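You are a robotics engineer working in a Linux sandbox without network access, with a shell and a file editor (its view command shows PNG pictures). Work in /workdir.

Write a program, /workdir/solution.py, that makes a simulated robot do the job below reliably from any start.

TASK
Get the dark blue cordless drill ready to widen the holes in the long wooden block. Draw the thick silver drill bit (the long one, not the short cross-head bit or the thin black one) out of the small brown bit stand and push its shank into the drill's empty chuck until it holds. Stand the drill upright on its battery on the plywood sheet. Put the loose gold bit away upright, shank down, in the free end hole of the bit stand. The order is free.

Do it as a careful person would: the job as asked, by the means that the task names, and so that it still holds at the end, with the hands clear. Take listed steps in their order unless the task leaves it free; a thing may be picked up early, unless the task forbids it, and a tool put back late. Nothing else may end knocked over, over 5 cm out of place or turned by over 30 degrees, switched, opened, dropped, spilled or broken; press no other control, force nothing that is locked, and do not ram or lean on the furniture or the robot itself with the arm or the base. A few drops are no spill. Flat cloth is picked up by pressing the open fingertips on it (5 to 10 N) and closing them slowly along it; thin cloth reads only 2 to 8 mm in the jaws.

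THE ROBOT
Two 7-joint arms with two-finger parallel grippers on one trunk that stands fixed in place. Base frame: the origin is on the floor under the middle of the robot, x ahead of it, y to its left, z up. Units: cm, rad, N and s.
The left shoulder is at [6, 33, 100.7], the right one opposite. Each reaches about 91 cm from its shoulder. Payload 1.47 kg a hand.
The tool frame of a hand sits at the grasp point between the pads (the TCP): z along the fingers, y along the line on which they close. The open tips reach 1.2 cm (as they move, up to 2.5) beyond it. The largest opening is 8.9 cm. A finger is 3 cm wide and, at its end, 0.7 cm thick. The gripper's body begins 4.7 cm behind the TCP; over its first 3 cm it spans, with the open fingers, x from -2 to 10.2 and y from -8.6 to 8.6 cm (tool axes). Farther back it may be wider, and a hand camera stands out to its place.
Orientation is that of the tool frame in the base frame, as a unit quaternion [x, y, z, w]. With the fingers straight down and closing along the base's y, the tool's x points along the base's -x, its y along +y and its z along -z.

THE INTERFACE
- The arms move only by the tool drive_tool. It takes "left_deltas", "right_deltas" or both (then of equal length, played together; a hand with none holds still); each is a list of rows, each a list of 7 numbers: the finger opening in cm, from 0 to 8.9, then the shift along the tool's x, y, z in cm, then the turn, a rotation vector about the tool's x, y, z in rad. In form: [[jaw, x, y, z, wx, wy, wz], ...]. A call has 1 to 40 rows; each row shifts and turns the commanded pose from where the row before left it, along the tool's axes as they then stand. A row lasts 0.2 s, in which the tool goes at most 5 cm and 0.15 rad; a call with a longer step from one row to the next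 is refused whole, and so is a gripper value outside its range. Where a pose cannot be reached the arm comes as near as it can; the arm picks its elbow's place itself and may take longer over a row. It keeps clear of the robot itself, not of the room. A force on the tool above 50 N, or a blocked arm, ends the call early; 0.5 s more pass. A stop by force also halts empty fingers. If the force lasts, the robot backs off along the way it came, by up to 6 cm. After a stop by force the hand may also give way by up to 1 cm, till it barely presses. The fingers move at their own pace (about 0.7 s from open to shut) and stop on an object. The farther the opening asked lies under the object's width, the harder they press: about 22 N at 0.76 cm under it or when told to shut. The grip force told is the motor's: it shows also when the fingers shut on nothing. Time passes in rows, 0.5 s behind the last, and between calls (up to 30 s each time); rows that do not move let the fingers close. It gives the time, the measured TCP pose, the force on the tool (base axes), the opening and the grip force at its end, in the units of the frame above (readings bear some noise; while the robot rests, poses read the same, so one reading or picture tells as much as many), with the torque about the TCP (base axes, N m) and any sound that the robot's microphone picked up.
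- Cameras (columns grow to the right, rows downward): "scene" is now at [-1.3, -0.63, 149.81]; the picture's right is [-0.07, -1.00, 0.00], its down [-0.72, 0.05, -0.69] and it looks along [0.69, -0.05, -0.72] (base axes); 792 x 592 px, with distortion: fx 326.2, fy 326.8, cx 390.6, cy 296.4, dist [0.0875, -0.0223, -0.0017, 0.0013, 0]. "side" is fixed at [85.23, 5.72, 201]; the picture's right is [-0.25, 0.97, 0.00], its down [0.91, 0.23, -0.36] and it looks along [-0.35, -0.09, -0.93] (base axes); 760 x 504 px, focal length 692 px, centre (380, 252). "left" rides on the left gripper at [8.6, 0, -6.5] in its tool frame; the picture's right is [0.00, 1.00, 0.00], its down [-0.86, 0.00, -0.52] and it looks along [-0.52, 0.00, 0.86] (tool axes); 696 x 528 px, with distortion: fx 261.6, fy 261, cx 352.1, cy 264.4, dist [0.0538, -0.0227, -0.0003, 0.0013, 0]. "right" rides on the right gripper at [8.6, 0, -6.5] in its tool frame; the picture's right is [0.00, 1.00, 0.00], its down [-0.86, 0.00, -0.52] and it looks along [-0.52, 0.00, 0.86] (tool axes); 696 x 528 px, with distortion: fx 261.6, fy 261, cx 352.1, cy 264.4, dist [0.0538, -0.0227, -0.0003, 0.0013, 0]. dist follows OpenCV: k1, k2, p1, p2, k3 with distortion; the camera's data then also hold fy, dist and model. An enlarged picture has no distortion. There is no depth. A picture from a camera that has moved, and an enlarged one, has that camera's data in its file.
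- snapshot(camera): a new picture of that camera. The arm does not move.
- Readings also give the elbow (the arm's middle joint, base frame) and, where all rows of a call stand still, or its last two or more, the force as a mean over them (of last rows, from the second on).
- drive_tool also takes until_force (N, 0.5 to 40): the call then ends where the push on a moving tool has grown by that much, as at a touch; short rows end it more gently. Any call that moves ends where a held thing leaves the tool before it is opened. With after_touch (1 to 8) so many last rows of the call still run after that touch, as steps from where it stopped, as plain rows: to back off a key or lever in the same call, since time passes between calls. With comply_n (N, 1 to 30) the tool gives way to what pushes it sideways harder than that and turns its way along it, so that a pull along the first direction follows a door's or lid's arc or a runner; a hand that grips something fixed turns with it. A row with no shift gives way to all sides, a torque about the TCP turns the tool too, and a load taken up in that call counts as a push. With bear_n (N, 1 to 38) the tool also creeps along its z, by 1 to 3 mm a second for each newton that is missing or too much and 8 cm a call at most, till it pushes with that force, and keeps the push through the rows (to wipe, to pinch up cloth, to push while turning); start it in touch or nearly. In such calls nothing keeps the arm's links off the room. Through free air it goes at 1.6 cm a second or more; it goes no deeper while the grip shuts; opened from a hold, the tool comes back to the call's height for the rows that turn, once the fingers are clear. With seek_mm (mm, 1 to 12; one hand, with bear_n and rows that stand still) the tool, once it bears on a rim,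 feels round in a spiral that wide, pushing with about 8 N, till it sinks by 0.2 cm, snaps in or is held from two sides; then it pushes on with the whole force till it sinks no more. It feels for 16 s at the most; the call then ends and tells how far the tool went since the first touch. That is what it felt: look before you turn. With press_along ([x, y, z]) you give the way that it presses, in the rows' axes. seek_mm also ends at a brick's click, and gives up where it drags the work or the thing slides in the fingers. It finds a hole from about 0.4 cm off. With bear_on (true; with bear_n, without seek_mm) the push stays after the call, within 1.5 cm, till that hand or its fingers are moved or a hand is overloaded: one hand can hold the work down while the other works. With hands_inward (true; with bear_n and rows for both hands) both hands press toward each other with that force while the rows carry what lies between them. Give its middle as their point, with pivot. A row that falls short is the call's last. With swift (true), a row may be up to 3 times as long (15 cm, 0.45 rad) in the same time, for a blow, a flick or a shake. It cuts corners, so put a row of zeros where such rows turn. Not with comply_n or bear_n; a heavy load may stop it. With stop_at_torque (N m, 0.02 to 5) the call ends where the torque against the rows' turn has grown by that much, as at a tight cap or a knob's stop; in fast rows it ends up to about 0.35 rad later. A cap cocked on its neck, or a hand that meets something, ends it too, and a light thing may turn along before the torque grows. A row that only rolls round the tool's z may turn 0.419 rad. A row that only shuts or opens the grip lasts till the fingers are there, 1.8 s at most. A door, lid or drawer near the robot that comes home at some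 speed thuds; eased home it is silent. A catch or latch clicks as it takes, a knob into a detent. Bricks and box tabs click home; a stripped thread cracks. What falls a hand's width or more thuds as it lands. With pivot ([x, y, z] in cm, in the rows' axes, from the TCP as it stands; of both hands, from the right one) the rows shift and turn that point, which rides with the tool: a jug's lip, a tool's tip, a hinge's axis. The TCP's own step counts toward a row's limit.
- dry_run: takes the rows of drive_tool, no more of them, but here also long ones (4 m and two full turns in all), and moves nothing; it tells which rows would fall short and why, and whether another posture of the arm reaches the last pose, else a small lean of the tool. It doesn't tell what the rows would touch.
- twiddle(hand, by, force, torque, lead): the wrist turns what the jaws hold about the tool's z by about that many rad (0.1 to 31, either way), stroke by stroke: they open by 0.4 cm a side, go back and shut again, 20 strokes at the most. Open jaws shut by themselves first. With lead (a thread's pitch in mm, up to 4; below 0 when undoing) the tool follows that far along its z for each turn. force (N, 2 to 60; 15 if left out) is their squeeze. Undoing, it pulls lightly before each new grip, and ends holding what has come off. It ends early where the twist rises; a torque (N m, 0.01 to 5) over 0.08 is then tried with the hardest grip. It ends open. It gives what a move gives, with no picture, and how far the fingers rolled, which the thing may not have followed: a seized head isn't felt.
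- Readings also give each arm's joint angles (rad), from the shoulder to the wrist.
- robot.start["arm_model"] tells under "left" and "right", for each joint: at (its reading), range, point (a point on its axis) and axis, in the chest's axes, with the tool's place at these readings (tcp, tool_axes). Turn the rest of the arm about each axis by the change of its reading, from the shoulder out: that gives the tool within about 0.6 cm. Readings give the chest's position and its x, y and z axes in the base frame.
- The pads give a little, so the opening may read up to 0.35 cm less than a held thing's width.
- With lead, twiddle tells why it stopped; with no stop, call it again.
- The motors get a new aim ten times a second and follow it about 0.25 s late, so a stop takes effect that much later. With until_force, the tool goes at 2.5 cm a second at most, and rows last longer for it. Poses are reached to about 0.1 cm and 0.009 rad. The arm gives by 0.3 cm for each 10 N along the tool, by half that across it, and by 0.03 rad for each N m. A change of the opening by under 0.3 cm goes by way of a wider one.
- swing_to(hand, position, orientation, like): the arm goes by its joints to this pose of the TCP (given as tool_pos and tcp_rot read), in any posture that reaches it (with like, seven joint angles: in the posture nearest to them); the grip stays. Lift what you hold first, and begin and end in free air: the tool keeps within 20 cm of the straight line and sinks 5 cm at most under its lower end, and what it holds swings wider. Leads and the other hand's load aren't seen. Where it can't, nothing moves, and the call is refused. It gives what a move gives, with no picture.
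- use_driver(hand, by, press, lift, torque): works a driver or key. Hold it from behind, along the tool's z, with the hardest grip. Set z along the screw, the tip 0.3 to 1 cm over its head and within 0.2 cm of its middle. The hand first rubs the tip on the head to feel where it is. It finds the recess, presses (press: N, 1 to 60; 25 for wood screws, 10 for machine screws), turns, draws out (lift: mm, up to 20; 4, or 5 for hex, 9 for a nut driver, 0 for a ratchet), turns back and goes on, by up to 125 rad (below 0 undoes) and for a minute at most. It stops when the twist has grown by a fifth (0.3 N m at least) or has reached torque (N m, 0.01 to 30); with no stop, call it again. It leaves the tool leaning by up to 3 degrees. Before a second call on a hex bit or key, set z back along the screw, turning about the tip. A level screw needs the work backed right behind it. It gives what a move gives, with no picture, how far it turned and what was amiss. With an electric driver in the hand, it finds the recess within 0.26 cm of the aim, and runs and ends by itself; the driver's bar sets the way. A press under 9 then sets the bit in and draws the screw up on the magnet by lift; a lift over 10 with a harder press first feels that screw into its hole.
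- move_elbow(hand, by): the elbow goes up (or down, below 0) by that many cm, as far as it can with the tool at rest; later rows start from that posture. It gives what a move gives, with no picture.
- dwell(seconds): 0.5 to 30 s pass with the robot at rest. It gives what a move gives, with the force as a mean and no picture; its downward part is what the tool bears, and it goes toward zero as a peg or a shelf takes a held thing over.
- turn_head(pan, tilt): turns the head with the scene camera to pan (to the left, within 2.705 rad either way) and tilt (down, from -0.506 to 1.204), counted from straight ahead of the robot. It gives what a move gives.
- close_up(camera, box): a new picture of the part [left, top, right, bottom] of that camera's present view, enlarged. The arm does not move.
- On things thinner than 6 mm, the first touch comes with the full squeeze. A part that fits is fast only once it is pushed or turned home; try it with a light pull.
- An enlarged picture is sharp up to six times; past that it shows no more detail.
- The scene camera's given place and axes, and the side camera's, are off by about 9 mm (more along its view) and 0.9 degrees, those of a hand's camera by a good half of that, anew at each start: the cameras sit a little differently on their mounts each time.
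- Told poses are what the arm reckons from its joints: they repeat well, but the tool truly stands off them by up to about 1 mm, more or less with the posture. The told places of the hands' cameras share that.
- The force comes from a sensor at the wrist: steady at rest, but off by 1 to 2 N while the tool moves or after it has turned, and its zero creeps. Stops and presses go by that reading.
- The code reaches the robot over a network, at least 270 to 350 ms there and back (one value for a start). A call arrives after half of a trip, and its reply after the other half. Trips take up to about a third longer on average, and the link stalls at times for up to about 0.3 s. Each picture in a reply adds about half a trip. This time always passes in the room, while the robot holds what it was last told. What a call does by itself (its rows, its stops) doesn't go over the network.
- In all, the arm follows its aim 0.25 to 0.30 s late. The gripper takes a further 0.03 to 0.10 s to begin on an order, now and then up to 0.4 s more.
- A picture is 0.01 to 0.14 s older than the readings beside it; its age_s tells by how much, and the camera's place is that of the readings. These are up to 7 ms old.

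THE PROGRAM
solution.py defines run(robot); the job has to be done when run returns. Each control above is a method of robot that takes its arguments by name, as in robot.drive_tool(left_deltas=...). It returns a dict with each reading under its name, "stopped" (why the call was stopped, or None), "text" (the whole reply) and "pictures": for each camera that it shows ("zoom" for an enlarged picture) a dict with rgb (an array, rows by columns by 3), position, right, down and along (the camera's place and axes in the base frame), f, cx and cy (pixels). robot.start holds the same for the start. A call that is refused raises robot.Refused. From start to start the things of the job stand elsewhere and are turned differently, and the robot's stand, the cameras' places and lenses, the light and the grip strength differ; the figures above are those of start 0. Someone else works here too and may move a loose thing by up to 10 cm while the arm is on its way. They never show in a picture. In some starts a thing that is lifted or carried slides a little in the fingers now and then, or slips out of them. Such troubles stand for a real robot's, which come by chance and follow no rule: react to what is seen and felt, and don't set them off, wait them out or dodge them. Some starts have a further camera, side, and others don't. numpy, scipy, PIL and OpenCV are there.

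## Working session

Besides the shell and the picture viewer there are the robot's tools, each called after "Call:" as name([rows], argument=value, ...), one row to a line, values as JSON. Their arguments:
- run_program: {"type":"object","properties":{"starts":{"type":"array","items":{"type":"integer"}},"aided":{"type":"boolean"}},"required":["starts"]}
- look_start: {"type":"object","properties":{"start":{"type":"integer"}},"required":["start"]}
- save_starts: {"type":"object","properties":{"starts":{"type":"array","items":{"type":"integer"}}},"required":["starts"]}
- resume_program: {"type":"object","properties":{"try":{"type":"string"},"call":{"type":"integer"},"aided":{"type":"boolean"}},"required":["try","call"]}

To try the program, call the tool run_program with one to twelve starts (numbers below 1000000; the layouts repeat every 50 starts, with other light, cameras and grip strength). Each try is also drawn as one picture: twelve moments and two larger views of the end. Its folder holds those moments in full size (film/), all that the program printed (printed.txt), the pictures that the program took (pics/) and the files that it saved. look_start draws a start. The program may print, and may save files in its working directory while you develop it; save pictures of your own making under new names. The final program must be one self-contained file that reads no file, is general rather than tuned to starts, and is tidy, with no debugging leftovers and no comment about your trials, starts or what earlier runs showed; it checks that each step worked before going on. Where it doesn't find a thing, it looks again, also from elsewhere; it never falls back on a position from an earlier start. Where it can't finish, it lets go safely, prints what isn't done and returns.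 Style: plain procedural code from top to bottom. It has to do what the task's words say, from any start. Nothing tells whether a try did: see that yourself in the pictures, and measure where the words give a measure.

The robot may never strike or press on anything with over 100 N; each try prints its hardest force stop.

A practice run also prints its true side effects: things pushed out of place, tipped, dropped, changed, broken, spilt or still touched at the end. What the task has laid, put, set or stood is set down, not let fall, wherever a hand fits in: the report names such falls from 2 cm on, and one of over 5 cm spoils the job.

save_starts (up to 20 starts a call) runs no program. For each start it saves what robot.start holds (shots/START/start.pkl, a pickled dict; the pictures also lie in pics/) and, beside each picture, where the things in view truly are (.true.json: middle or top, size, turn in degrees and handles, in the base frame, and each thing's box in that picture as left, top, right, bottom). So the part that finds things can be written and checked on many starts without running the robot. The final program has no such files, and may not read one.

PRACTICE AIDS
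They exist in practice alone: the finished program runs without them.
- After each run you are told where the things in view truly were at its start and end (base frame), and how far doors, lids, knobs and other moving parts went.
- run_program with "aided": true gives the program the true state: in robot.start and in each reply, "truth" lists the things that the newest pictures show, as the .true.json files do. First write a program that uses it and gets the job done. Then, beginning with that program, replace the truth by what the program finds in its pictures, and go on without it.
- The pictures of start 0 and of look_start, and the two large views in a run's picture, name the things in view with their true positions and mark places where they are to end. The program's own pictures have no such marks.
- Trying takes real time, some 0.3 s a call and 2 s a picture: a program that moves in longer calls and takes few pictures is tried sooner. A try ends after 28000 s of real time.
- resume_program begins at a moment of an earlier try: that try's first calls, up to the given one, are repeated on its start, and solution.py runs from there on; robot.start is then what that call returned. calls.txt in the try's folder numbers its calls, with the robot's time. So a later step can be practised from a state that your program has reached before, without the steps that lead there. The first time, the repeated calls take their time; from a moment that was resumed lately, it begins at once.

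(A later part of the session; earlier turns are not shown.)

```bash
cd /workdir && ls && wc -l src/*.py && cat src/a_head.py src/b_geom.py
```

```text
base.py
e1.py
e10.py
e11.py
e2.py
e3.py
e4.py
e5.py
e6.py
e7.py
e8.py
e9.py
ed.py
fallback1.py
final.py
kin.py
lg.sh
lq.sh
lt.sh
m1.py
m2.py
mk.sh
mont.py
o1.txt
o2.txt
off.py
pics
r15.sh
runs
shots
solution.py
src
src_old1
src_old2
src_old3
start0
t1.py
t10.py
t11.py
t12.py
t13.py
t14.py
t15.py
t16.py
t2.py
t3.py
t4.py
t5.py
t6.py
t7.py
t8.py
t9.py
tab.py
v
x1.py
x10.py
x10a.py
x11.py
x12.py
x13.py
x14.py
x2.py
x3.py
x4.py
x5.py
x6.py
x7.py
x8.py
x9.py
xl.py
   35 src/a_head.py
  325 src/b_geom.py
   91 src/c_see.py
   49 src/d_cal.py
   52 src/dbg.py
  280 src/e_find.py
  538 src/g_steps.py
    7 src/wrap.py
 1377 total
"""Stand the drill on the plywood, fit the silver bit into its chuck and put the gold bit away.

Lengths are in cm in the base frame; a pose is a pair (position, rotation matrix).
"""
import itertools

import cv2
import numpy as np
from scipy import ndimage
from scipy.optimize import least_squares, minimize
from scipy.spatial import KDTree
from scipy.spatial.transform import Rotation

UP = np.array([0.0, 0.0, 1.0])
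WIDE = 8.9                      # largest finger opening
PINCH = 1.6                     # opening round a thin bit
FINGER_END = 2.45               # tips of nearly shut fingers beyond the TCP
PLYWOOD_THICK = 1.2
BLOCK_HEIGHT = 10.1
RING_HEIGHT, RING_RADIUS = 28.55, 2.45
CHUCK_RISE, CHUCK_REACH = 2.65, 5.85  # the chuck's mouth above and ahead of the ring's middle
BORE_RADIUS = 0.4
STAND_HEIGHT, HOLE_DEPTH, HOLE_RADIUS = 3.4, 2.4, 0.45
SLOTS = (5.25, 1.75, -1.75, -5.25)  # holes along the stand, the free end first
BIT_LENGTH = 9.5
SURVEY_VIEWS = ((15, 0, 73, 180), (-8, -60, 60, 90), (15, 30, 60, 90), (-8, 0, 45, 0),  # y of the aim; yaw, pitch, roll
                (15, -30, 60, -90), (15, 0, 73, 0), (-8, -90, 55, 0), (15, -90, 45, 0))
EYE = np.array([8.6, 0, -6.5])  # the hand's camera and its axes, in tool axes
EYE_AXES = np.array([[0, -0.8563, -0.5165], [1, 0, 0], [0, -0.5165, 0.8563]])


class Trouble(Exception):
    """A step did not work."""


# ---------------------------------------------------------------- geometry

def unit(v):
    v = np.asarray(v, float)
    return v / np.linalg.norm(v, axis=-1, keepdims=True)


def turn(axis, angle):
    return Rotation.from_rotvec(np.multiply.outer(angle, axis)).as_matrix()


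def turn_between(first, second):
    """The rotation vector, in the first frame's axes, that leads to the second."""
    return Rotation.from_matrix(first.T @ second).as_rotvec()


def apply(rotations, vectors):
    return np.einsum('...ij,...j->...i', rotations, vectors)


def heading(yaw):
    return np.stack([np.cos(yaw), np.sin(yaw), np.zeros_like(yaw)], -1)


def yaw_of(v):
    return np.arctan2(v[1], v[0])


def wrap(angle):
    return (angle + np.pi) % (2 * np.pi) - np.pi


def pointing(yaw, pitch, roll=0.0):
    """Tool axes with the fingers toward yaw and pitch below level; without roll the camera is on top."""
    return Rotation.from_euler('ZYZ', [yaw, np.pi / 2 + pitch, np.pi + roll]).as_matrix()


def between(first, second, step, swing, eased=False):
    """Poses after the first up to the second, evenly spaced or with a gentle start and stop."""
    shift, spin = second[0] - first[0], turn_between(first[1], second[1])
    count = int(max(np.linalg.norm(shift) / step, np.linalg.norm(spin) / swing)) + 1
    parts = np.linspace(0, 1, count + 1)
    if eased:
        parts = (1 - np.cos(np.linspace(0, np.pi, min(count + 10, 40) + 1))) / 2
    return [(first[0] + shift * part, first[1] @ turn(spin, part)) for part in parts[1:]]


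# ---------------------------------------------------------------- arm model and clearance

def forward(model, joints):
    """TCP, tool axes, joint points and joint axes for rows of joint angles."""
    joints = np.atleast_2d(joints)
    rotation, shift = np.tile(np.eye(3), (len(joints), 1, 1)), np.zeros((len(joints), 3))
    points, axes = [], []
    for point, axis, angles in zip(model['point'], model['axis'], (joints - model['at']).T):
        points.append(rotation @ point + shift)
        axes.append(rotation @ axis)
        rotation = rotation @ turn(axis, angles)
        shift = points[-1] - rotation @ point
    return rotation @ model['tcp'] + shift, rotation @ model['tool_axes'].T, np.stack(points, 1), np.stack(axes, 1)


def angle_about(axis, u, v):
    return np.arctan2(np.cross(u, v) @ axis, np.sum(u * v, -1) - (u @ axis) * (v @ axis))


def two_turns(a, b, u, v, sign):
    """Angles about the square axes b and then a that take u to v, and whether there are any."""
    rest = np.sum(u * u, -1) - (v @ a) ** 2 - (u @ b) ** 2
    middle = np.outer(v @ a, a) + np.outer(u @ b, b) + np.outer(sign * np.sqrt(np.maximum(rest, 0)), np.cross(a, b))
    return angle_about(a, middle, v), angle_about(b, u, middle), rest >= 0


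def postures(model, pose):
    """Joint angles that reach a pose, sampled over the last joint's range."""
    axis, point = model['axis'], model['point']
    low, high = model['range'].T
    grid = np.meshgrid(np.linspace(low[6], high[6], 120) - model['at'][6], [1, -1], [1, -1])
    q7, wrist_side, shoulder_side = (g.ravel() for g in grid)
    whole, last = pose[1] @ model['tool_axes'], turn(axis[6], q7)
    span = last @ (whole.T @ (point[0] - pose[0]) + model['tcp'] - point[6]) + point[6] - point[5]
    upper, fore = point[0] - point[3], point[5] - point[3]
    cosine = (upper @ upper + fore @ fore - np.sum(span * span, 1)) / (2 * np.linalg.norm(upper) * np.linalg.norm(fore))
    bend = angle_about(axis[3], upper, fore)
    q4 = np.sign(bend) * np.arccos(np.clip(cosine, -1, 1)) - bend
    q6, q5, solved = two_turns(-axis[5], -axis[4], turn(axis[3], -q4) @ upper - fore, span, wrist_side)
    root = whole @ (turn(axis[3], q4) @ turn(axis[4], q5) @ turn(axis[5], q6) @ last).transpose(0, 2, 1)
    q1, q2, _ = two_turns(axis[0], axis[1], np.tile(axis[2], (len(root), 1)), root @ axis[2], shoulder_side)
    q3 = angle_about(axis[2], axis[1], (turn(axis[0], q1) @ turn(axis[1], q2)).transpose(0, 2, 1) @ root @ axis[1])
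    joints = (np.column_stack([q1, q2, q3, q4, q5, q6, q7]) + model['at'] - low) % (2 * np.pi) + low
    return joints[solved & (abs(cosine) < 1) & (joints > low + 0.2).all(1) & (joints < high - 0.2).all(1)]


def follow(model, joints, pose):
    """Least joint motion to a nearby pose, and what is still missing from it."""
    for _ in range(3):
        tcp, tool, points, axes = forward(model, joints)
        miss = np.hstack([(pose[0] - tcp) / 30, np.cross(tool, pose[1][None], axis=1).sum(2) / 2])
        effect = np.concatenate([np.cross(axes, tcp[:, None] - points) / 30, axes], 2)
        damped = effect.transpose(0, 2, 1) @ effect + 0.002 * np.eye(6)
        joints = joints + (effect @ np.linalg.solve(damped, miss[..., None]))[..., 0]
    return joints, np.linalg.norm(miss, axis=1)


def hand_balls(opening):
    """Balls (x, y, z, radius in tool axes) that cover the gripper and its camera."""
    half = opening / 2
    side = [(x, half + 0.4, z, 0.45) for x in (-1.1, 1.1) for z in (2.0, 0.7, -0.6)]
    side += [(0, half + 0.8, -2, 1.3), (0, half + 2.4, -3.4, 1.1), (0, 4.4 + 0.73 * half, -4.8, 1.0),
             (0, 2.9, -7, 2.7), (0, 2.2, -10, 3.3), (0, 1.4, -13.5, 3.9)]
    middle = [(0, 0, -7, 2.7), (0, 0, -17, 4.6), (0, 0, -21, 4.4), (0, 0, -25.5, 5), (9, 0, -8.3, 2.3), (5.5, 0, -11, 1.3)]
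    return np.array(side + [(x, -y, z, r) for x, y, z, r in side] + middle)


def arm_balls(model, joints, opening):
    """Centres and radii of the balls that cover the hand and, with room to spare, the arm."""
    tcp, tool, points, axes = forward(model, joints)
    hand = hand_balls(opening)
    elbow, wrist = points[:, 3], points[:, 5]
    fore = axes[:, 4] * np.sum((elbow - wrist) * axes[:, 4], 1, keepdims=True)
    links = [(elbow, 10), ((elbow + points[:, 0]) / 2, 9), (wrist + fore, 8), (wrist + 0.75 * fore, 8), (wrist + 0.5 * fore, 8)]
    links += [(wrist + part * fore + side * axes[:, 5], 6.5) for part in (0, 0.25) for side in (-4, 4)]
    centres = np.concatenate([tcp[:, None] + hand[:, :3] @ tool.transpose(0, 2, 1), np.stack([c for c, _ in links], 1)], 1)
    return centres, np.r_[hand[:, 3], [r for _, r in links]]


def room_gap(world, centres, radii, ignore=()):
    """Least distance from balls to the desk and the known things, each an upright box."""
    gap = centres[..., 2] - world['desk'] + np.where(radii < 0.5, 3, 0)
    for name, (top, half, yaw) in world['boxes'].items():
        if name not in ignore:
            local = (centres - top) @ turn(UP, yaw)
            outside = np.concatenate([abs(local[..., :2]) - half, local[..., 2:]], -1)
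            gap = np.minimum(gap, np.linalg.norm(np.maximum(outside, 0), axis=-1) + np.minimum(outside.max(-1), 0))
    return (gap - radii).min(-1)


def arm_gap(world, hand, joints, opening, ignore=()):
    """Least distance of an arm in these postures from the room and from the rest of the robot."""
    centres, radii = arm_balls(world['model'][hand], joints, opening)
    other = 'right' if hand == 'left' else 'left'
    others, sizes = arm_balls(world['model'][other], joints_now(world, other), world['read'][other + '_opening'])
    apart = np.linalg.norm(centres[:, :, None] - others[0], axis=-1) - radii[:, None] - sizes
    neck = np.hypot(centres[..., 0] + 11, centres[..., 1]) - radii - 6
    head = np.linalg.norm(centres - [-6, 0, 152], axis=-1) - radii - 12
    above = centres - world['model'][other]['point'][0]
    shoulder = np.linalg.norm(np.maximum(above, [-np.inf, -np.inf, 0]), axis=-1) - radii - 15
    refused = [20 * (np.linalg.norm(joints - posture, axis=-1) - 0.3) for posture in world['refused']]
    return np.min([room_gap(world, centres, radii, ignore), apart.min((1, 2)), np.min([neck, head, shoulder], (0, 2)), *refused], 0)


def strain(model, joints):
    """How awkward postures are: near joint limits, stretched out, or with the elbow low."""
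    low, high = model['range'].T
    near = np.maximum(0.55 - np.minimum(joints - low, high - joints), 0)
    points = forward(model, joints)[2]
    sag = np.maximum(points[:, 0, 2] + 10 - points[:, 3, 2], 0)
    return (25 * (near ** 2).sum(1) + 25 * np.maximum(0.85 - joints[:, 3], 0) ** 2 + 0.3 * joints[:, 2] ** 2
            + 0.05 * sag ** 2 + 100 * (near.max(1) > 0.37))


def rate_path(world, hand, path, opening, ignore, starts):
    """The best of these postures for going straight from pose to pose, and its cost."""
    model = world['model'][hand]
    if len(starts) == 0:
        return None, np.inf
    starts = starts[np.argsort(strain(model, starts))[:40]]
    joints, gap, worst = starts, arm_gap(world, hand, starts, opening, ignore), strain(model, starts)
    for first, second in zip(path, path[1:]):
        for pose in between(first, second, 3.0, 0.12):
            after, miss = follow(model, joints, pose)
            jerk = np.maximum(abs(after - joints).max(1) - 0.25, 0)
            worst = np.maximum(worst, strain(model, after) + 30 * jerk + 100 * (miss > 0.01))
            joints, gap = after, np.minimum(gap, arm_gap(world, hand, after, opening, ignore))
    change = (starts - joints_now(world, hand)) ** 2
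    cost = worst + 2 * np.maximum(2 - gap, 0) ** 2 + 100 * (gap < 0.2) + 0.04 * change.sum(1) + 0.4 * holds(world, hand) * change[:, 4]
    return starts[cost.argmin()], cost.min()


def choose_path(world, hand, options, opening, ignore=(), from_here=False):
    """Of (own cost, path, tag) options, the best as (first posture, path, tag); all None if none is clear."""
    best, least = (None, None, None), 45 if from_here else 90
    balls = hand_balls(opening)
    for own, path, tag in sorted(options, key=lambda option: option[0]):
        gap = min(room_gap(world, place + balls[:, :3] @ tool.T, balls[:, 3], ignore) for place, tool in path)
        if gap > 0.2 and own + 2 * max(2 - gap, 0) ** 2 < least - 0.3:
            starts = joints_now(world, hand)[None] if from_here else postures(world['model'][hand], path[0])
            start, cost = rate_path(world, hand, path, opening, ignore, starts)
            if own + cost < least:
                best, least = (start, path, tag), own + cost
    return best


# ---------------------------------------------------------------- moving

def joints_now(world, hand):
    return np.array(world['read'][hand + '_joint angles'])


def pose_now(world, hand):
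    read = world['read']
    return read[hand + '_tool_pos'] + world['offset'][hand], Rotation.from_quat(read[hand + '_tcp_rot']).as_matrix()


def force_now(world, hand):
    return np.array(world['read'][hand + '_contact_force'])


def play(world, hand, rows, **options):
    """Run rows without their finger opening; tell whether the call was stopped."""
    rows = [[world['jaw'][hand], *map(float, row)] for row in rows]
    for first in range(0, len(rows), 40):
        world['read'] = world['robot'].drive_tool(**{hand + '_deltas': rows[first:first + 40]}, **options)
        if world['read']['stopped']:
            return True
    return False


def rest(world, hand, rows=2):
    play(world, hand, [np.zeros(6)] * rows)


def set_jaw(world, hand, opening):
    world['jaw'][hand] = opening
    rest(world, hand, 3)
    return world['read'][hand + '_opening']


def glide(world, hand, path, step=3.0, swing=0.1, eased=False, **options):
    """Go straight from pose to pose; tell whether the move was stopped."""
    poses = [pose_now(world, hand)]
    for pose in path:
        poses += between(poses[-1], pose, step, swing, eased)
    rows = [np.r_[a[1].T @ (b[0] - a[0]), turn_between(a[1], b[1])] for a, b in zip(poses, poses[1:])]
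    return play(world, hand, rows, **options)


def shift_by(world, hand, shift, step=2.0, **options):
    place, tool = pose_now(world, hand)
    return glide(world, hand, [(place + shift, tool)], step, **options)


def holds(world, hand):
    return world['jaw'][hand] == 0 and world['read'][hand + '_opening'] > 0.3


def travel_gap(world, hand, joints):
    """The arm's clearance in these postures, with that of a bit in its fingers, which is also to stay over the desk."""
    gap = arm_gap(world, hand, joints, world['read'][hand + '_opening'])
    if hand == 'left' and holds(world, hand):
        tcp, tool = forward(world['model'][hand], joints)[:2]
        ends = tcp + tool @ world['held'][0]
        gap = np.min([gap, room_gap(world, ends[:, None], np.ones(1)), np.maximum(0.5 * ends[:, 0] - 16, 2.5)], 0)
    return gap


def travel(world, hand, goal):
    """Go by the joints to a posture, on a detour where the direct way is not clear; tell whether it got there."""
    model, start = world['model'][hand], joints_now(world, hand)
    low, high = model['range'].T
    random = np.random.default_rng(0)
    ends = travel_gap(world, hand, np.array([start, goal]))
    wanted = np.minimum(np.minimum(ends[0] + 0.3 * np.arange(40), ends[1] + 0.3 * np.arange(40)[::-1]) - 0.5, 9)
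    best, least = None, np.inf
    for spread in np.linspace(0, 0.8, 150):
        via = np.clip((start + goal) / 2 + spread * random.normal(size=7), low + 0.25, high - 0.25)
        way = np.vstack([np.linspace(start, via, 20), np.linspace(via, goal, 20)])
        gap = travel_gap(world, hand, way)
        tcp = forward(model, way)[0]
        detour = np.linalg.norm(np.diff(tcp, axis=0), axis=1).sum() - np.linalg.norm(tcp[-1] - tcp[0])
        cost = max((wanted - gap).max(), 0) + spread + 0.03 * detour
        if cost < least and gap.min() > min(ends.min() - 0.5, 2):
            best, least = way, cost
        if least < spread + 0.3:
            break
    if best is None:
        raise Trouble(f'the {hand} arm has no clear way to its next posture')
    done = 0
    while done < 39:
        for stop in range(39, done, -1):
            tcp, tool = forward(model, best[done:stop + 1])[:2]
            straight = abs(best[done:stop + 1] - np.linspace(best[done], best[stop], len(tcp))).max() < 0.08
            bulge = np.linalg.norm(tcp - np.linspace(tcp[0], tcp[-1], len(tcp)), axis=1).max()
            if straight and bulge < 15 and tcp[:, 2].min() > min(tcp[0, 2], tcp[-1, 2]) - 3:
                break
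        try:
            world['read'] = world['robot'].swing_to(hand=hand, position=tcp[-1].tolist(), like=best[stop].tolist(),
                                                    orientation=Rotation.from_matrix(tool[-1]).as_quat().tolist())
        except world['robot'].Refused:
            world['refused'].append(best[stop])
            return False
        if world['read']['stopped']:
            raise Trouble(f'the {hand} arm was stopped on its way')
        done = stop
    return True


def reach(world, hand, options, opening, ignore=()):
    """Bring the hand to the beginning of the best of these paths; give that path and its tag."""
    world['refused'] = []
    for _ in range(6):
        start, path, tag = choose_path(world, hand, options, opening, ignore)
        if start is None:
            break
        if travel(world, hand, start):
            world['refused'] = []
            return path, tag
    raise Trouble(f'the {hand} arm has no clear way there')


def new_world(robot):
    start = robot.start
    models = {}
    for hand in ('left', 'right'):
        model = {key: np.array(value, float) for key, value in start['arm_model'][hand].items()}
        model['axis'] = unit(model['axis'])
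        model['point'] += start['chest position']
        model['tcp'] += start['chest position']
        models[hand] = model
    return {'robot': robot, 'read': start, 'model': models, 'jaw': {'left': WIDE, 'right': WIDE}, 'boxes': {}, 'desk': 75.0,
            'mount': {camera: np.zeros(6) for camera in ('left', 'right', 'scene')}, 'whole': {}, 'refused': [],
            'offset': {'left': np.zeros(3), 'right': np.zeros(3)}, 'fitted': False, 'failures': 0, 'decoys': [],
            'orders': [order for order in itertools.permutations(range(4)) if order[0] == 0]}
```

```bash
cd /workdir && cat src/g_steps.py
```

```text
# ---------------------------------------------------------------- keeping track of things

def park(world, hand):
    side = 1 if hand == 'left' else -1
    reach(world, hand, [(0, [(np.array([30.0, 52 * side, 118]), pointing(-0.9 * side, 0.7))], None)], WIDE)


def note_drill(world, ring, yaw, doubt=0.0):
    world['drill'] = (ring, yaw)
    world['boxes']['drill'] = (ring + 1.5 * heading(yaw) + 4.6 * UP, np.array([4.5, 3.2]) + doubt, yaw)
    world['boxes']['battery'] = (ring + 2.3 * heading(yaw) - 21 * UP, np.array([6.5, 3.8]), yaw)
    if world['fitted']:
        world['boxes']['fitted bit'] = (ring + 9.5 * heading(yaw) + 3.3 * UP, np.array([3.8, 0.8]) + doubt, yaw)


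def note_stand(world, middle, yaw, heights=(BIT_LENGTH - HOLE_DEPTH,) * 4):
    world['stand'] = (middle, yaw)
    world['boxes']['stand'] = (middle, np.array([7, 3]), yaw)
    for slot, (along, height) in enumerate(zip(SLOTS, heights)):
        world['boxes'][slot] = (middle + along * heading(yaw) + height * UP, np.array([0.3, 0.3]), yaw)


def look_around(world):
    """Pictures of the whole desk from all round, taken from above everything that may stand on it."""
    world['boxes']['unseen'] = (np.array([78, 0, 110]), np.array([40, 90]), 0.0)
    pictures = []
    for side, *angles in SURVEY_VIEWS:
        aim = np.array([58, side + (0, 6, -6)[world['failures'] % 3], 76])
        try:
            reach(world, 'left', [(0, [eye_pose(aim, *angles, 58)], None)], WIDE)
        except Trouble:
            continue
        rest(world, 'left', 1)
        pictures.append(snap(world, 'left'))
    del world['boxes']['unseen']
    return pictures + [snap(world, 'scene')]


def search(world, name, near, find, *details):
    """Find a thing in wide views of the place where it was last, or else in views from all round."""
    found = find(world, [look_from(world, near, yaw, dip, 40, 40) for yaw, dip in ((-1.6, 55), (-0.8, 80), (0, 55))], *details)
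    found = found or find(world, look_around(world), *details)
    if found is None:
        raise Trouble(f'the {name} is not in sight')
    return found


def survey(world):
    """Calibrate the cameras on pictures of the desk, and find the larger things in them."""
    world['boxes'] = {'unseen': (np.array([78, 0, 110]), np.array([40, 90]), 0.0)}
    world['read'] = world['robot'].turn_head(pan=0.05, tilt=0.85)
    park(world, 'right')
    pictures = look_around(world)
    if len(pictures) < 6:
        raise Trouble('too few views of the desk could be taken')
    calibrate(world, pictures)
    world['grey'] = {'left': desk_tint(world, pictures[:-1]), 'scene': desk_tint(world, pictures[-1:])}
    find_fixtures(world, pictures)
    drill, stand = find_drill(world, pictures), find_stand(world, pictures)
    if drill is None or stand is None:
        raise Trouble('the drill or the bit stand is not in sight')
    note_drill(world, *drill)
    note_stand(world, *stand)


def locate_drill(world):
    note_drill(world, *world['drill'], doubt=10)
    note_drill(world, *search(world, 'upright drill', world['drill'][0] - 5 * UP, find_drill))


def locate_chuck(world):
    """The mouth of the chuck and the direction into it."""
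    ring, yaw = world['drill']
    near = ring + CHUCK_RISE * UP + CHUCK_REACH * heading(yaw)
    pictures = [look_from(world, (near + ring) / 2, yaw + np.pi + side, dip, 21, 5.5) for side, dip in ((0, 45), (0, 17), (-0.6, 30))]
    keep('chuck', world, pictures)
    mouth = locate_hole(pictures, sheet_of_points(near, (2.5, 2), 0.015, heading(yaw + np.pi / 2), -UP), BORE_RADIUS)
    ring = find_ring(world, pictures, ring, 2.5)
    if mouth is None or ring is None:
        raise Trouble("the chuck's mouth is not in sight")
    note_drill(world, ring, yaw_of(mouth - ring))
    return mouth, -heading(yaw_of(mouth - ring))


def view_stand(world):
    """Pictures of the stand from the side and from above."""
    middle, yaw = world['stand']
    across = min(yaw + np.pi / 2, yaw - np.pi / 2, key=lambda angle: heading(angle) @ ([6, 45, 0] - middle))
    return [look_from(world, middle + 2 * UP, across + side, dip, 28, 9) for side, dip in ((0, 50), (np.pi, 80))]


def locate_stand(world):
    """Measure the stand afresh; for the gold and the silver bit give their slot, its opening and whether they stand in it."""
    note_stand(world, *search(world, 'bit stand', world['stand'][0], find_stand))
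    pictures = view_stand(world)
    keep('stand', world, pictures)
    middle, yaw = world['stand']
    found = fit_stand(world, pictures, sheet_of_points(middle, (11, 11), 0.07), yaw + np.radians(np.arange(-8, 8.1, 0.7)))
    if found is None or np.linalg.norm(found[0] - middle) > 1.5:
        raise Trouble('the bit stand has moved')
    readings = [(angle, read_stand(world, pictures, found[0], angle)) for angle in (found[1], found[1] + np.pi)]
    (yaw, looks), order = max(itertools.product(readings, world['orders']), key=lambda pair: pair[0][1][list(pair[1][:3])].trace())
    world['orders'] = [order]
    heights = np.full(4, BIT_LENGTH - HOLE_DEPTH)
    heights[order[2]] *= 0.7
    slots = {}
    for kind, slot in (('gold', order[0]), ('silver', order[3])):
        near = found[0] + SLOTS[slot] * heading(yaw)
        filled = looks[slot, 0] < 0.6 and (kind == 'silver' or gold_stands_in(world, pictures[0], near, yaw))
        slots[kind] = (slot, locate_hole(pictures, sheet_of_points(near, (1.2, 1.2), 0.015), HOLE_RADIUS), filled)
        heights[slot] *= filled
    note_stand(world, found[0], yaw, heights)
    return slots


# ---------------------------------------------------------------- the drill

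def on_plywood(world):
    return np.linalg.norm(world['spots'][:, :2] - world['drill'][0][:2], axis=1).min() < 7


def ease_off(world, hand):
    """Give way to what presses on the opened fingers, until nothing does."""
    for _ in range(10):
        rest(world, hand, 3)
        push = np.array(world['read'][hand + '_mean force'])
        if np.linalg.norm(push) < 0.8:
            return
        shift_by(world, hand, 0.7 * unit(push), 0.3)


def grip_drill(world, hand, path):
    """Close in on the drill as long as it is seen in its place and nothing is touched; tell whether it is gripped."""
    ring = world['drill'][0]
    set_jaw(world, hand, WIDE)
    for place, tool in path[1:]:
        seen = find_ring(world, [snap(world, 'left', ring, 10)], ring, 0.8)
        if seen is None or glide(world, hand, [(place + seen - ring, tool)], 0.5, until_force=4):
            break
    else:
        if 5 < set_jaw(world, hand, 0) < 6.4:
            return True
        set_jaw(world, hand, WIDE)
    place, tool = pose_now(world, hand)
    glide(world, hand, [(np.r_[path[0][0][:2], place[2]], tool), path[0]], 1)
    return False


def carry_options(world):
    """Ways to take the drill by its body just under the chuck, lift it over the block and set it on the plywood."""
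    (ring, yaw), spots = world['drill'], world['spots']
    options = []
    for ahead, slant, pitch, facing in itertools.product((57, 53), (95, 105, 115), (0.21, 0.35), (165, 175, 185, 195)):
        spot = spots[np.linalg.norm(spots[:, :2] - (ahead, spots[:, 1].max() - 2), axis=1).argmin()]
        tool, last = pointing(yaw + np.radians(slant), pitch), pointing(np.radians(facing + slant), pitch)
        grip, end = ring - 1.05 * UP + 0.3 * tool[:, 2], spot + (RING_HEIGHT - 1.05) * UP
        path = [(grip - back * tool[:, 2] + rise * UP, tool) for back, rise in ((8, 10), (8, 0), (4, 0), (0, 0), (0, 13))]
        path += [(end - back * heading(yaw_of(last[:, 2])) + rise * UP, last) for back, rise in ((0, 12), (0, 2.5), (0, -2), (8, -2))]
        options.append((0.003 * (facing - 165) ** 2 + 0.2 * (slant - 95) + 10 * (pitch - 0.21) + 0.3 * (57 - ahead), path, slant))
    return options


def carry_drill(world):
    """Lift the drill over to the plywood, lower it till it stands and let go without brushing it."""
    ring = world['drill'][0]
    note_drill(world, *world['drill'], doubt=10)
    path, slant = reach(world, 'left', carry_options(world), WIDE, ['drill'])
    print('carry', slant, path[6][0])
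    if not grip_drill(world, 'left', path[:4]):
        return
    rel(world, 'grip')
    for pose, step in zip(path[4:7], (2, 1, 2)):
        if glide(world, 'left', [pose], step, eased=True):
            rest(world, 'left', 5)
            break
        rel(world, 'carry')
    if holds(world, 'left'):
        shift_by(world, 'left', (path[-1][0][2] - pose_now(world, 'left')[0][2]) * UP, 0.2, until_force=6)
        shift_by(world, 'left', -0.4 * UP, 0.15)
        for opening, drop in ((6.8, 1.3), (WIDE, 0)):
            set_jaw(world, 'left', opening)
            shift_by(world, 'left', -drop * UP, 0.3)
            ease_off(world, 'left')
    set_jaw(world, 'left', WIDE)
    place, tool = pose_now(world, 'left')
    note_drill(world, np.r_[place[:2], ring[2] + PLYWOOD_THICK], yaw_of(tool[:, 2]) - np.radians(slant))
    shift_by(world, 'left', -8 * heading(yaw_of(tool[:, 2])))
    shift_by(world, 'left', (path[4][0][2] - place[2]) * UP)
    rel(world, 'free')


def stand_drill(world):
    """Carry the drill onto the plywood and see it standing there."""
    if not on_plywood(world):
        carry_drill(world)
    locate_drill(world)
    if not on_plywood(world):
        raise Trouble('the drill is not on the plywood yet')


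def steady_drill(world):
    """Take hold of the standing drill with the right hand and swivel its chuck toward the left hand."""
    ring, yaw = world['drill']
    pivot = ring + 1.5 * heading(yaw)
    options = []
    for facing, slant in itertools.product(np.radians([140, 150, 160]), np.radians([90, 105, 120])):
        yaws = yaw + np.linspace(0, wrap(facing - yaw), 4)
        arc = [(pivot - 1.5 * heading(angle) - 2.75 * UP, pointing(angle - slant, 0.21)) for angle in yaws]
        grip, tool = arc[0]
        options.append((5 * facing + 15 * slant, [(grip - back * tool[:, 2], tool) for back in (10, 4)] + arc, facing))
    look_from(world, ring, -0.9, 55, 38, 10)
    path, facing = reach(world, 'right', options, WIDE, ['drill'])
    if not grip_drill(world, 'right', path[:3]):
        park(world, 'right')
        locate_drill(world)
        raise Trouble('the right hand did not get hold of the drill')
    glide(world, 'right', path[3:], 1, 0.05)
    note_drill(world, pivot - 1.5 * heading(facing), facing)


def release_drill(world):
    set_jaw(world, 'right', WIDE)
    shift_by(world, 'right', -10 * pose_now(world, 'right')[1][:, 2])
    park(world, 'right')


# ---------------------------------------------------------------- the bits

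def draw_bit(world, slot):
    """Grip a bit in the stand from above and draw it out."""
    middle, yaw = world['stand']
    foot = middle + SLOTS[slot] * heading(yaw) - HOLE_DEPTH * UP
    options = []
    for spin, lean in itertools.product(np.radians(np.arange(0, 360, 30)), np.radians([0, 15, -15, 30, -30, 45, -45])):
        tool = pointing(yaw + spin, np.pi / 2 + lean)
        grip = foot + 7 * UP - 0.7 * tool[:, 2]
        options.append((10 * abs(lean) + 3 * abs(np.sin(spin)), [(grip + 14 * UP, tool), (grip + 6 * UP, tool), (grip, tool)], None))
    path, _ = reach(world, 'left', options, 2.4, [slot])
    set_jaw(world, 'left', 2.4)
    glide(world, 'left', path[1:2])
    clear = not stand_has_moved(world, snap(world, 'left')) and not glide(world, 'left', path[2:], 0.4, until_force=4)
    if clear and not stand_has_moved(world, snap(world, 'left')):
        if not 0.62 < set_jaw(world, 'left', 0) < 1:
            set_jaw(world, 'left', 2.4)
        place, tool = pose_now(world, 'left')
        world['held'] = ((foot - place) @ tool * [1, 0, 1], -UP @ path[2][1])
        shift_by(world, 'left', 4 * UP, 0.5)
    glide(world, 'left', path[:1], 2)
    if not holds(world, 'left'):
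        raise Trouble('the silver bit did not come out of the stand')


def lay_bit_down(world):
    """Lay the held bit on a bare spot with room all round it, as flat as the hand allows."""
    end, way = world['held']
    room = room_gap(world, world['bare'][:, None] + 9 * UP, np.zeros(1))
    spot = world['bare'][np.argmax(5 * np.minimum(room, 12) - np.linalg.norm(world['bare'][:, :2] - (55, 25), axis=1))]
    options = []
    for yaw, pitch in itertools.product(np.radians(np.arange(0, 360, 30)), np.radians(np.arange(20, 161, 5))):
        tool = pointing(yaw, pitch)
        ends = np.array([end, end - BIT_LENGTH * way]) @ tool.T
        down = spot - np.r_[ends[:, :2].mean(0), ends[:, 2].min() - 0.35]
        options.append((20 * abs(tool[2] @ way), [(down + rise * UP, tool) for rise in (11, 5, -0.5)], None))
    path, _ = reach(world, 'left', options, PINCH)
    glide(world, 'left', path[1:2], 0.5, until_force=4)
    glide(world, 'left', path[2:], 0.15, until_force=3)
    set_jaw(world, 'left', PINCH)
    glide(world, 'left', path[:1], 2)


def drag_bit(world):
    """Slide the pinched bit toward the open desk, turning its shank toward the robot, and let go; give where it then lies."""
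    (place, tool), (end, way) = pose_now(world, 'left'), world['held']
    balls = np.vstack([hand_balls(0.6), np.column_stack([np.linspace(end, end - BIT_LENGTH * way, 9), np.full(9, 0.3)])])
    first, askew = (place + 0.4 * UP, tool), wrap(2.7 - yaw_of(tool @ way))
    options = []
    for yaw, part in itertools.product(np.radians(np.arange(0, 360, 15)), (0, 0.25, 0.5, 1)):
        last = (first[0] + 7 * heading(yaw), turn(UP, part * askew) @ tool)
        gaps = [room_gap(world, at + balls[:, :3] @ axes.T, balls[:, 3]) for at, axes in between(first, last, 0.7, 0.1)]
        middle = last[0] + last[1] @ (end - BIT_LENGTH / 2 * way)
        cramped = 4 * np.mean(np.maximum(5 - np.array(gaps), 0)) + 20 * max(0.5 - min(gaps), 0)
        options.append((cramped + 0.5 * KDTree(world['bare']).query(middle)[0] + 3 * abs(askew) * (1 - part), [first, last], None))
    path = choose_path(world, 'left', options, 0.6, from_here=True)[1] or min(options, key=lambda option: option[0])[1]
    print('drag', path[1][0] - path[0][0], np.degrees([yaw_of(pose[1] @ way) for pose in path]).round())
    glide(world, 'left', path, 0.4, 0.08, until_force=4)
    shift_by(world, 'left', -11 * UP, 0.12, until_force=3)
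    set_jaw(world, 'left', PINCH)
    shift_by(world, 'left', 11 * UP)
    return pose_now(world, 'left')[0] - 13 * UP


def raise_bit(world):
    """Stand the pinched bit up about its shank's end, so that it cannot fall far, and lift it; tell whether there is room."""
    (place, tool), end = pose_now(world, 'left'), world['held'][0]
    foot = place + tool @ end + 0.4 * UP
    options = []
    for yaw, rise in itertools.product(np.radians(np.arange(-150, -65, 10)), (0.5, 2, 4, 7, 11)):
        upright = pointing(yaw, 0)
        ends = [(foot, tool)] + between((foot, tool), (foot + rise * UP, upright), 3, 0.35) + [(foot + 12 * UP, upright)]
        options.append((rise + abs(yaw + 1.5), [(point - axes @ end, axes) for point, axes in ends], None))
    path = choose_path(world, 'left', options, 0.8, from_here=True)[1]
    print('raise', path and (round((path[-2][0] + path[-2][1] @ end - foot)[2]), round(np.degrees(yaw_of(path[-1][1][:, 2])))))
    if path and glide(world, 'left', path, 1.5, 0.12):
        shift_by(world, 'left', 8 * UP)
    return path is not None


def pinch_bit(world, kind, near):
    """Pinch a lying bit with the fingertips flat on the surface; tell whether that could be done by its flutes."""
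    middle, yaw = search(world, f'{kind} bit', near, find_lying_bit, kind)
    picture = look_from(world, middle, yaw_of(middle - [6, 33, 0]), 85, 25, 8)
    keep('lying', world, picture, middle, yaw)
    points, yaws = sheet_of_points(middle, (8, 8), 0.06), yaw + np.radians(np.arange(-6, 6.1, 1.5))
    middle, yaw, score = fit_bit(world, [picture], points, kind, yaws)
    way = toward_shank(picture, middle, yaw)
    if score < 0.5 or way is None:
        world['decoys'].append(middle)
        raise Trouble(f'the {kind} bit is not where it seemed to be')
    options = []
    for back, roll in itertools.product((2.5, 3.3, 1.6, 5, 0, -1, -2, -3, -4, -5), (np.pi, 0)):
        tool, grip = pointing(yaw_of(way), np.pi / 2, roll), middle - back * way + (FINGER_END - 0.3) * UP
        ready = 1 < back < 4 and roll > 0 and way[1] > -0.2  # a shank that points to the right would flip the wrist
        cost = abs(back - 2.5) if ready else 0.2 * abs(back) + 4 / (1 + world['failures'])
        options.append((cost, [(grip + 13 * UP + 4 * way, tool)] + [(grip + rise * UP, tool) for rise in (11, 1, 0)], ready))
    path, ready = reach(world, 'left', options, PINCH)
    print('pinch', ready, (middle - path[-1][0]) @ way)
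    set_jaw(world, 'left', PINCH)
    seen, _, score = fit_bit(world, [snap(world, 'left', middle, 8)], points, kind, yaws)
    aside = seen - middle - (seen - middle) @ way * way
    if score < 0.3 or np.linalg.norm(aside) > 0.6:
        raise Trouble(f'the {kind} bit has moved')
    path = [(place + aside, tool) for place, tool in path]
    if not glide(world, 'left', path[1:3], 0.5, until_force=4):
        shift_by(world, 'left', -2.6 * UP, 0.1, until_force=3)
        shift_by(world, 'left', -0.25 * UP, 0.1)
        set_jaw(world, 'left', 0)
        place, tool = pose_now(world, 'left')
        along = np.array([np.sign(way @ tool[:, 0]), 0, 0])
        world['held'] = (((middle - place) @ way + BIT_LENGTH / 2) * along + (FINGER_END - 0.3) * UP, along)
    if not holds(world, 'left'):
        glide(world, 'left', path[1:2], 2)
        raise Trouble(f'the fingers missed the {kind} bit')
    return ready


def pick_up_bit(world, kind, near):
    """Take a lying bit up by its flutes; one that lies askew or too near other things is first slid into the open."""
    for _ in range(4):
        if pinch_bit(world, kind, near) and raise_bit(world):
            break
        near = drag_bit(world)
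    if not holds(world, 'left'):
        raise Trouble(f'the {kind} bit did not come up with the fingers')


def carry_bit(world, options, ignore):
    """Bring the held bit to the beginning of the best of these paths, on a straight line if the arm can; give that path."""
    here, end = pose_now(world, 'left'), world['held'][0]
    straight = []
    for own, path, _ in options:
        ends = np.array([place + tool @ end for place, tool in between(here, path[0], 1, 0.1)])
        if room_gap(world, ends, np.ones(len(ends))) > 0:
            straight.append((own + np.linalg.norm(turn_between(here[1], path[0][1])), [here] + path, path))
    path = choose_path(world, 'left', straight, 0.8, ignore, from_here=True)[2]
    print('direct', path is not None)
    if path is None:
        return reach(world, 'left', options, 0.8, ignore)[0]
    if glide(world, 'left', path[:1], 1.5, 0.12):
        raise Trouble('the left arm was stopped on its way')
    return path


def line_up(world, mouth, inward, radius, standoff, ignore=()):
    """Bring the held bit before a hole and let the head measure the two; give the hole's place and the tool's axes."""
    sight = unit(mouth - world['whole']['scene']['place'])
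    for _ in range(3):
        end, way = world['held']
        aligned, sideways = Rotation.align_vectors([inward], [way])[0].as_matrix(), np.cross([0, 1, 0], way)
        options = []
        for roll, lean in itertools.product(np.radians(np.arange(0, 360, 12)), (0, 0.05, -0.05)):
            tool = turn(inward, roll) @ aligned @ turn([0, 1, 0], lean)
            near = mouth - tool @ end - standoff * inward
            path = [(near + 1.5 * tool @ sideways, tool), (near, tool), (near + (standoff + HOLE_DEPTH) * inward, tool)]
            options.append((10 * max(0.6 - abs(tool[:, 1] @ sight), 0) + 40 * abs(lean), path, None))
        path = carry_bit(world, options, ignore)
        print('line up', path[0][1][:, 2], path[0][1][:, 1] @ sight)
        pictures, poses = [], []
        for pose in path[:2]:
            glide(world, 'left', [pose], 1)
            snap(world, 'left')
            pictures.append(snap(world, 'scene', mouth - 0.7 * standoff * inward, standoff + 2))
            poses.append(pose_now(world, 'left'))
        keep('held', world, pictures, poses, mouth, inward)
        if not holds(world, 'left'):
            raise Trouble('the bit has slipped out')
        world['held'] = find_held_bit(pictures, poses, end, way) or (end, way)
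        print('was', end, way)
        slip = angle_about(np.array([0, 1, 0]), way, world['held'][1])
        if abs(slip) < 0.06:
            break
    tool = path[0][1]
    sideways = tool @ sideways
    seen = find_hole(pictures[-1], sheet_of_points(mouth, (1, 1), 0.015, unit(np.cross(tool[:, 1], inward)), tool[:, 1]), radius)
    if seen is not None and world['held'][0] is not end:
        mouth = mouth + (seen - mouth) @ sideways * sideways
    return mouth, tool, pictures[-1]


def depth_in(world, mouth, inward):
    place, tool = pose_now(world, 'left')
    return (place + tool @ world['held'][0] - mouth) @ inward


def feel_for_hole(world, mouth, inward, tool):
    """Try light touches, each at the likeliest place left, till the shank slides in; tell whether it did."""
    end = world['held'][0]
    spots = sheet_of_points(mouth, (0.6, 0.6), 0.02, unit(np.cross(tool[:, 1], inward)), tool[:, 1])
    chance = np.exp(-np.linalg.norm(spots - mouth, axis=-1) / 0.12)
    glide(world, 'left', [(mouth - inward - tool @ end, tool)], 0.4, until_force=4)
    for _ in range(45):
        aim = spots.reshape(-1, 3)[ndimage.gaussian_filter(chance, 2.5).argmax()] - tool @ end
        back = (pose_now(world, 'left')[0] - 0.25 * inward, tool)
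        before = (aim + (depth_in(world, mouth, inward) - 0.25) * inward, tool)
        glide(world, 'left', [back, before, (aim + 1.1 * inward, tool)], 0.06, until_force=3)
        place, actual = pose_now(world, 'left')
        print('peck', (place + actual @ end - mouth) @ tool, world['read']['left_opening'])
        if not holds(world, 'left') or depth_in(world, mouth, inward) > 0.7:
            return holds(world, 'left')
        missed = np.linalg.norm(np.cross(spots - place - actual @ end, inward), axis=-1)
        chance *= 1 - 0.9 * np.exp(-(missed / 0.085) ** 4)
    return False


def push_home(world, mouth, inward):
    """Push the bit into the chuck, harder if need be, till it stands a light pull; tell whether it does."""
    for force in (14, 22, 30):
        shift_by(world, 'left', (3.8 - depth_in(world, mouth, inward)) * inward, 0.1, until_force=force)
        home = 'snap' in world['read'].get('heard', '') or depth_in(world, mouth, inward) > 2.1
        print('push', force, depth_in(world, mouth, inward), home)
        rest(world, 'left')
        if home and shift_by(world, 'left', -inward, 0.05, until_force=5):
            return holds(world, 'left')
    return False


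def stow_bit(world, kind, near):
    """See to it that a bit stands shank down in its slot of the stand, picking it up if it lies about; give the slot."""
    slot, hole, filled = locate_stand(world)[kind]
    if filled:
        return slot
    if hole is None:
        raise Trouble(f'the hole for the {kind} bit is not in sight')
    if not holds(world, 'left'):
        pick_up_bit(world, kind, near)
    hole, tool, picture = line_up(world, hole, -UP, HOLE_RADIUS, 9)
    if not stand_has_moved(world, picture) and feel_for_hole(world, hole, -UP, tool):
        bottom = shift_by(world, 'left', (HOLE_DEPTH + 0.6 - depth_in(world, hole, -UP)) * tool @ world['held'][1], 0.06, until_force=3)
        print('seated', bottom, depth_in(world, hole, -UP))
        if bottom and depth_in(world, hole, -UP) > 1.3:
            set_jaw(world, 'left', PINCH)
            shift_by(world, 'left', -1.5 * tool[:, 2], 0.5)
    shift_by(world, 'left', 10 * UP, 1)
    if holds(world, 'left') and (kind == 'silver' or world['failures'] % 2):
        lay_bit_down(world)
    if holds(world, 'left') or not locate_stand(world)[kind][2]:
        raise Trouble(f'the {kind} bit is not in its hole')
    return slot


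def fit_silver_bit(world):
    """Push the silver bit into the chuck while the right hand steadies the drill."""
    if not holds(world, 'right'):
        if not on_plywood(world):
            stand_drill(world)
        steady_drill(world)
    mouth, inward = locate_chuck(world)
    if not holds(world, 'left'):
        draw_bit(world, stow_bit(world, 'silver', np.r_[(mouth + world['stand'][0])[:2] / 2, world['desk']]))
    mouth, tool, _ = line_up(world, mouth, inward, BORE_RADIUS, 5, ['drill'])
    world['fitted'] = feel_for_hole(world, mouth, inward, tool) and push_home(world, mouth, inward)
    if world['fitted']:
        set_jaw(world, 'left', 3)
    shift_by(world, 'left', -8 * inward, 1)
    note_drill(world, *world['drill'])
    if not world['fitted']:
        raise Trouble('the silver bit did not go into the chuck')


def put_gold_bit_away(world):
    stow_bit(world, 'gold', world['stand'][0])


# ---------------------------------------------------------------- the job

def free_hands(world):
    """Leave whatever the hands still hold standing or lying safely."""
    if holds(world, 'right'):
        release_drill(world)
    if holds(world, 'left'):
        lay_bit_down(world)


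def withdraw(world):
    free_hands(world)
    park(world, 'left')


def attempt(world, step, name, tries=12):
    """Repeat a step till it works; tell whether it did."""
    for failures in range(tries):
        world['failures'] = failures
        try:
            if world['jaw']['left'] == 0 and not holds(world, 'left'):
                set_jaw(world, 'left', PINCH)
            step(world)
            return True
        except (Trouble, world['robot'].Refused) as trouble:
            print(f'Trouble in {name}: {trouble}')
    print(f'Not done: {name}')
    return False


def run(robot):
    robot = Spy(robot)
    world = new_world(robot)
    if not attempt(world, survey, 'finding the things on the desk', 3):
        print('Not done: standing the drill on the plywood, fitting the silver bit and putting the gold bit away')
        return
    if attempt(world, stand_drill, 'standing the drill on the plywood', 5):
        attempt(world, fit_silver_bit, 'fitting the silver bit')
        attempt(world, free_hands, 'letting go of the drill', 3)
        attempt(world, stand_drill, 'leaving the drill upright on the plywood', 3)
    else:
        print('Not done: fitting the silver bit')
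    attempt(world, put_gold_bit_away, 'putting the gold bit away')
    attempt(world, withdraw, 'moving the hands clear', 3)
```

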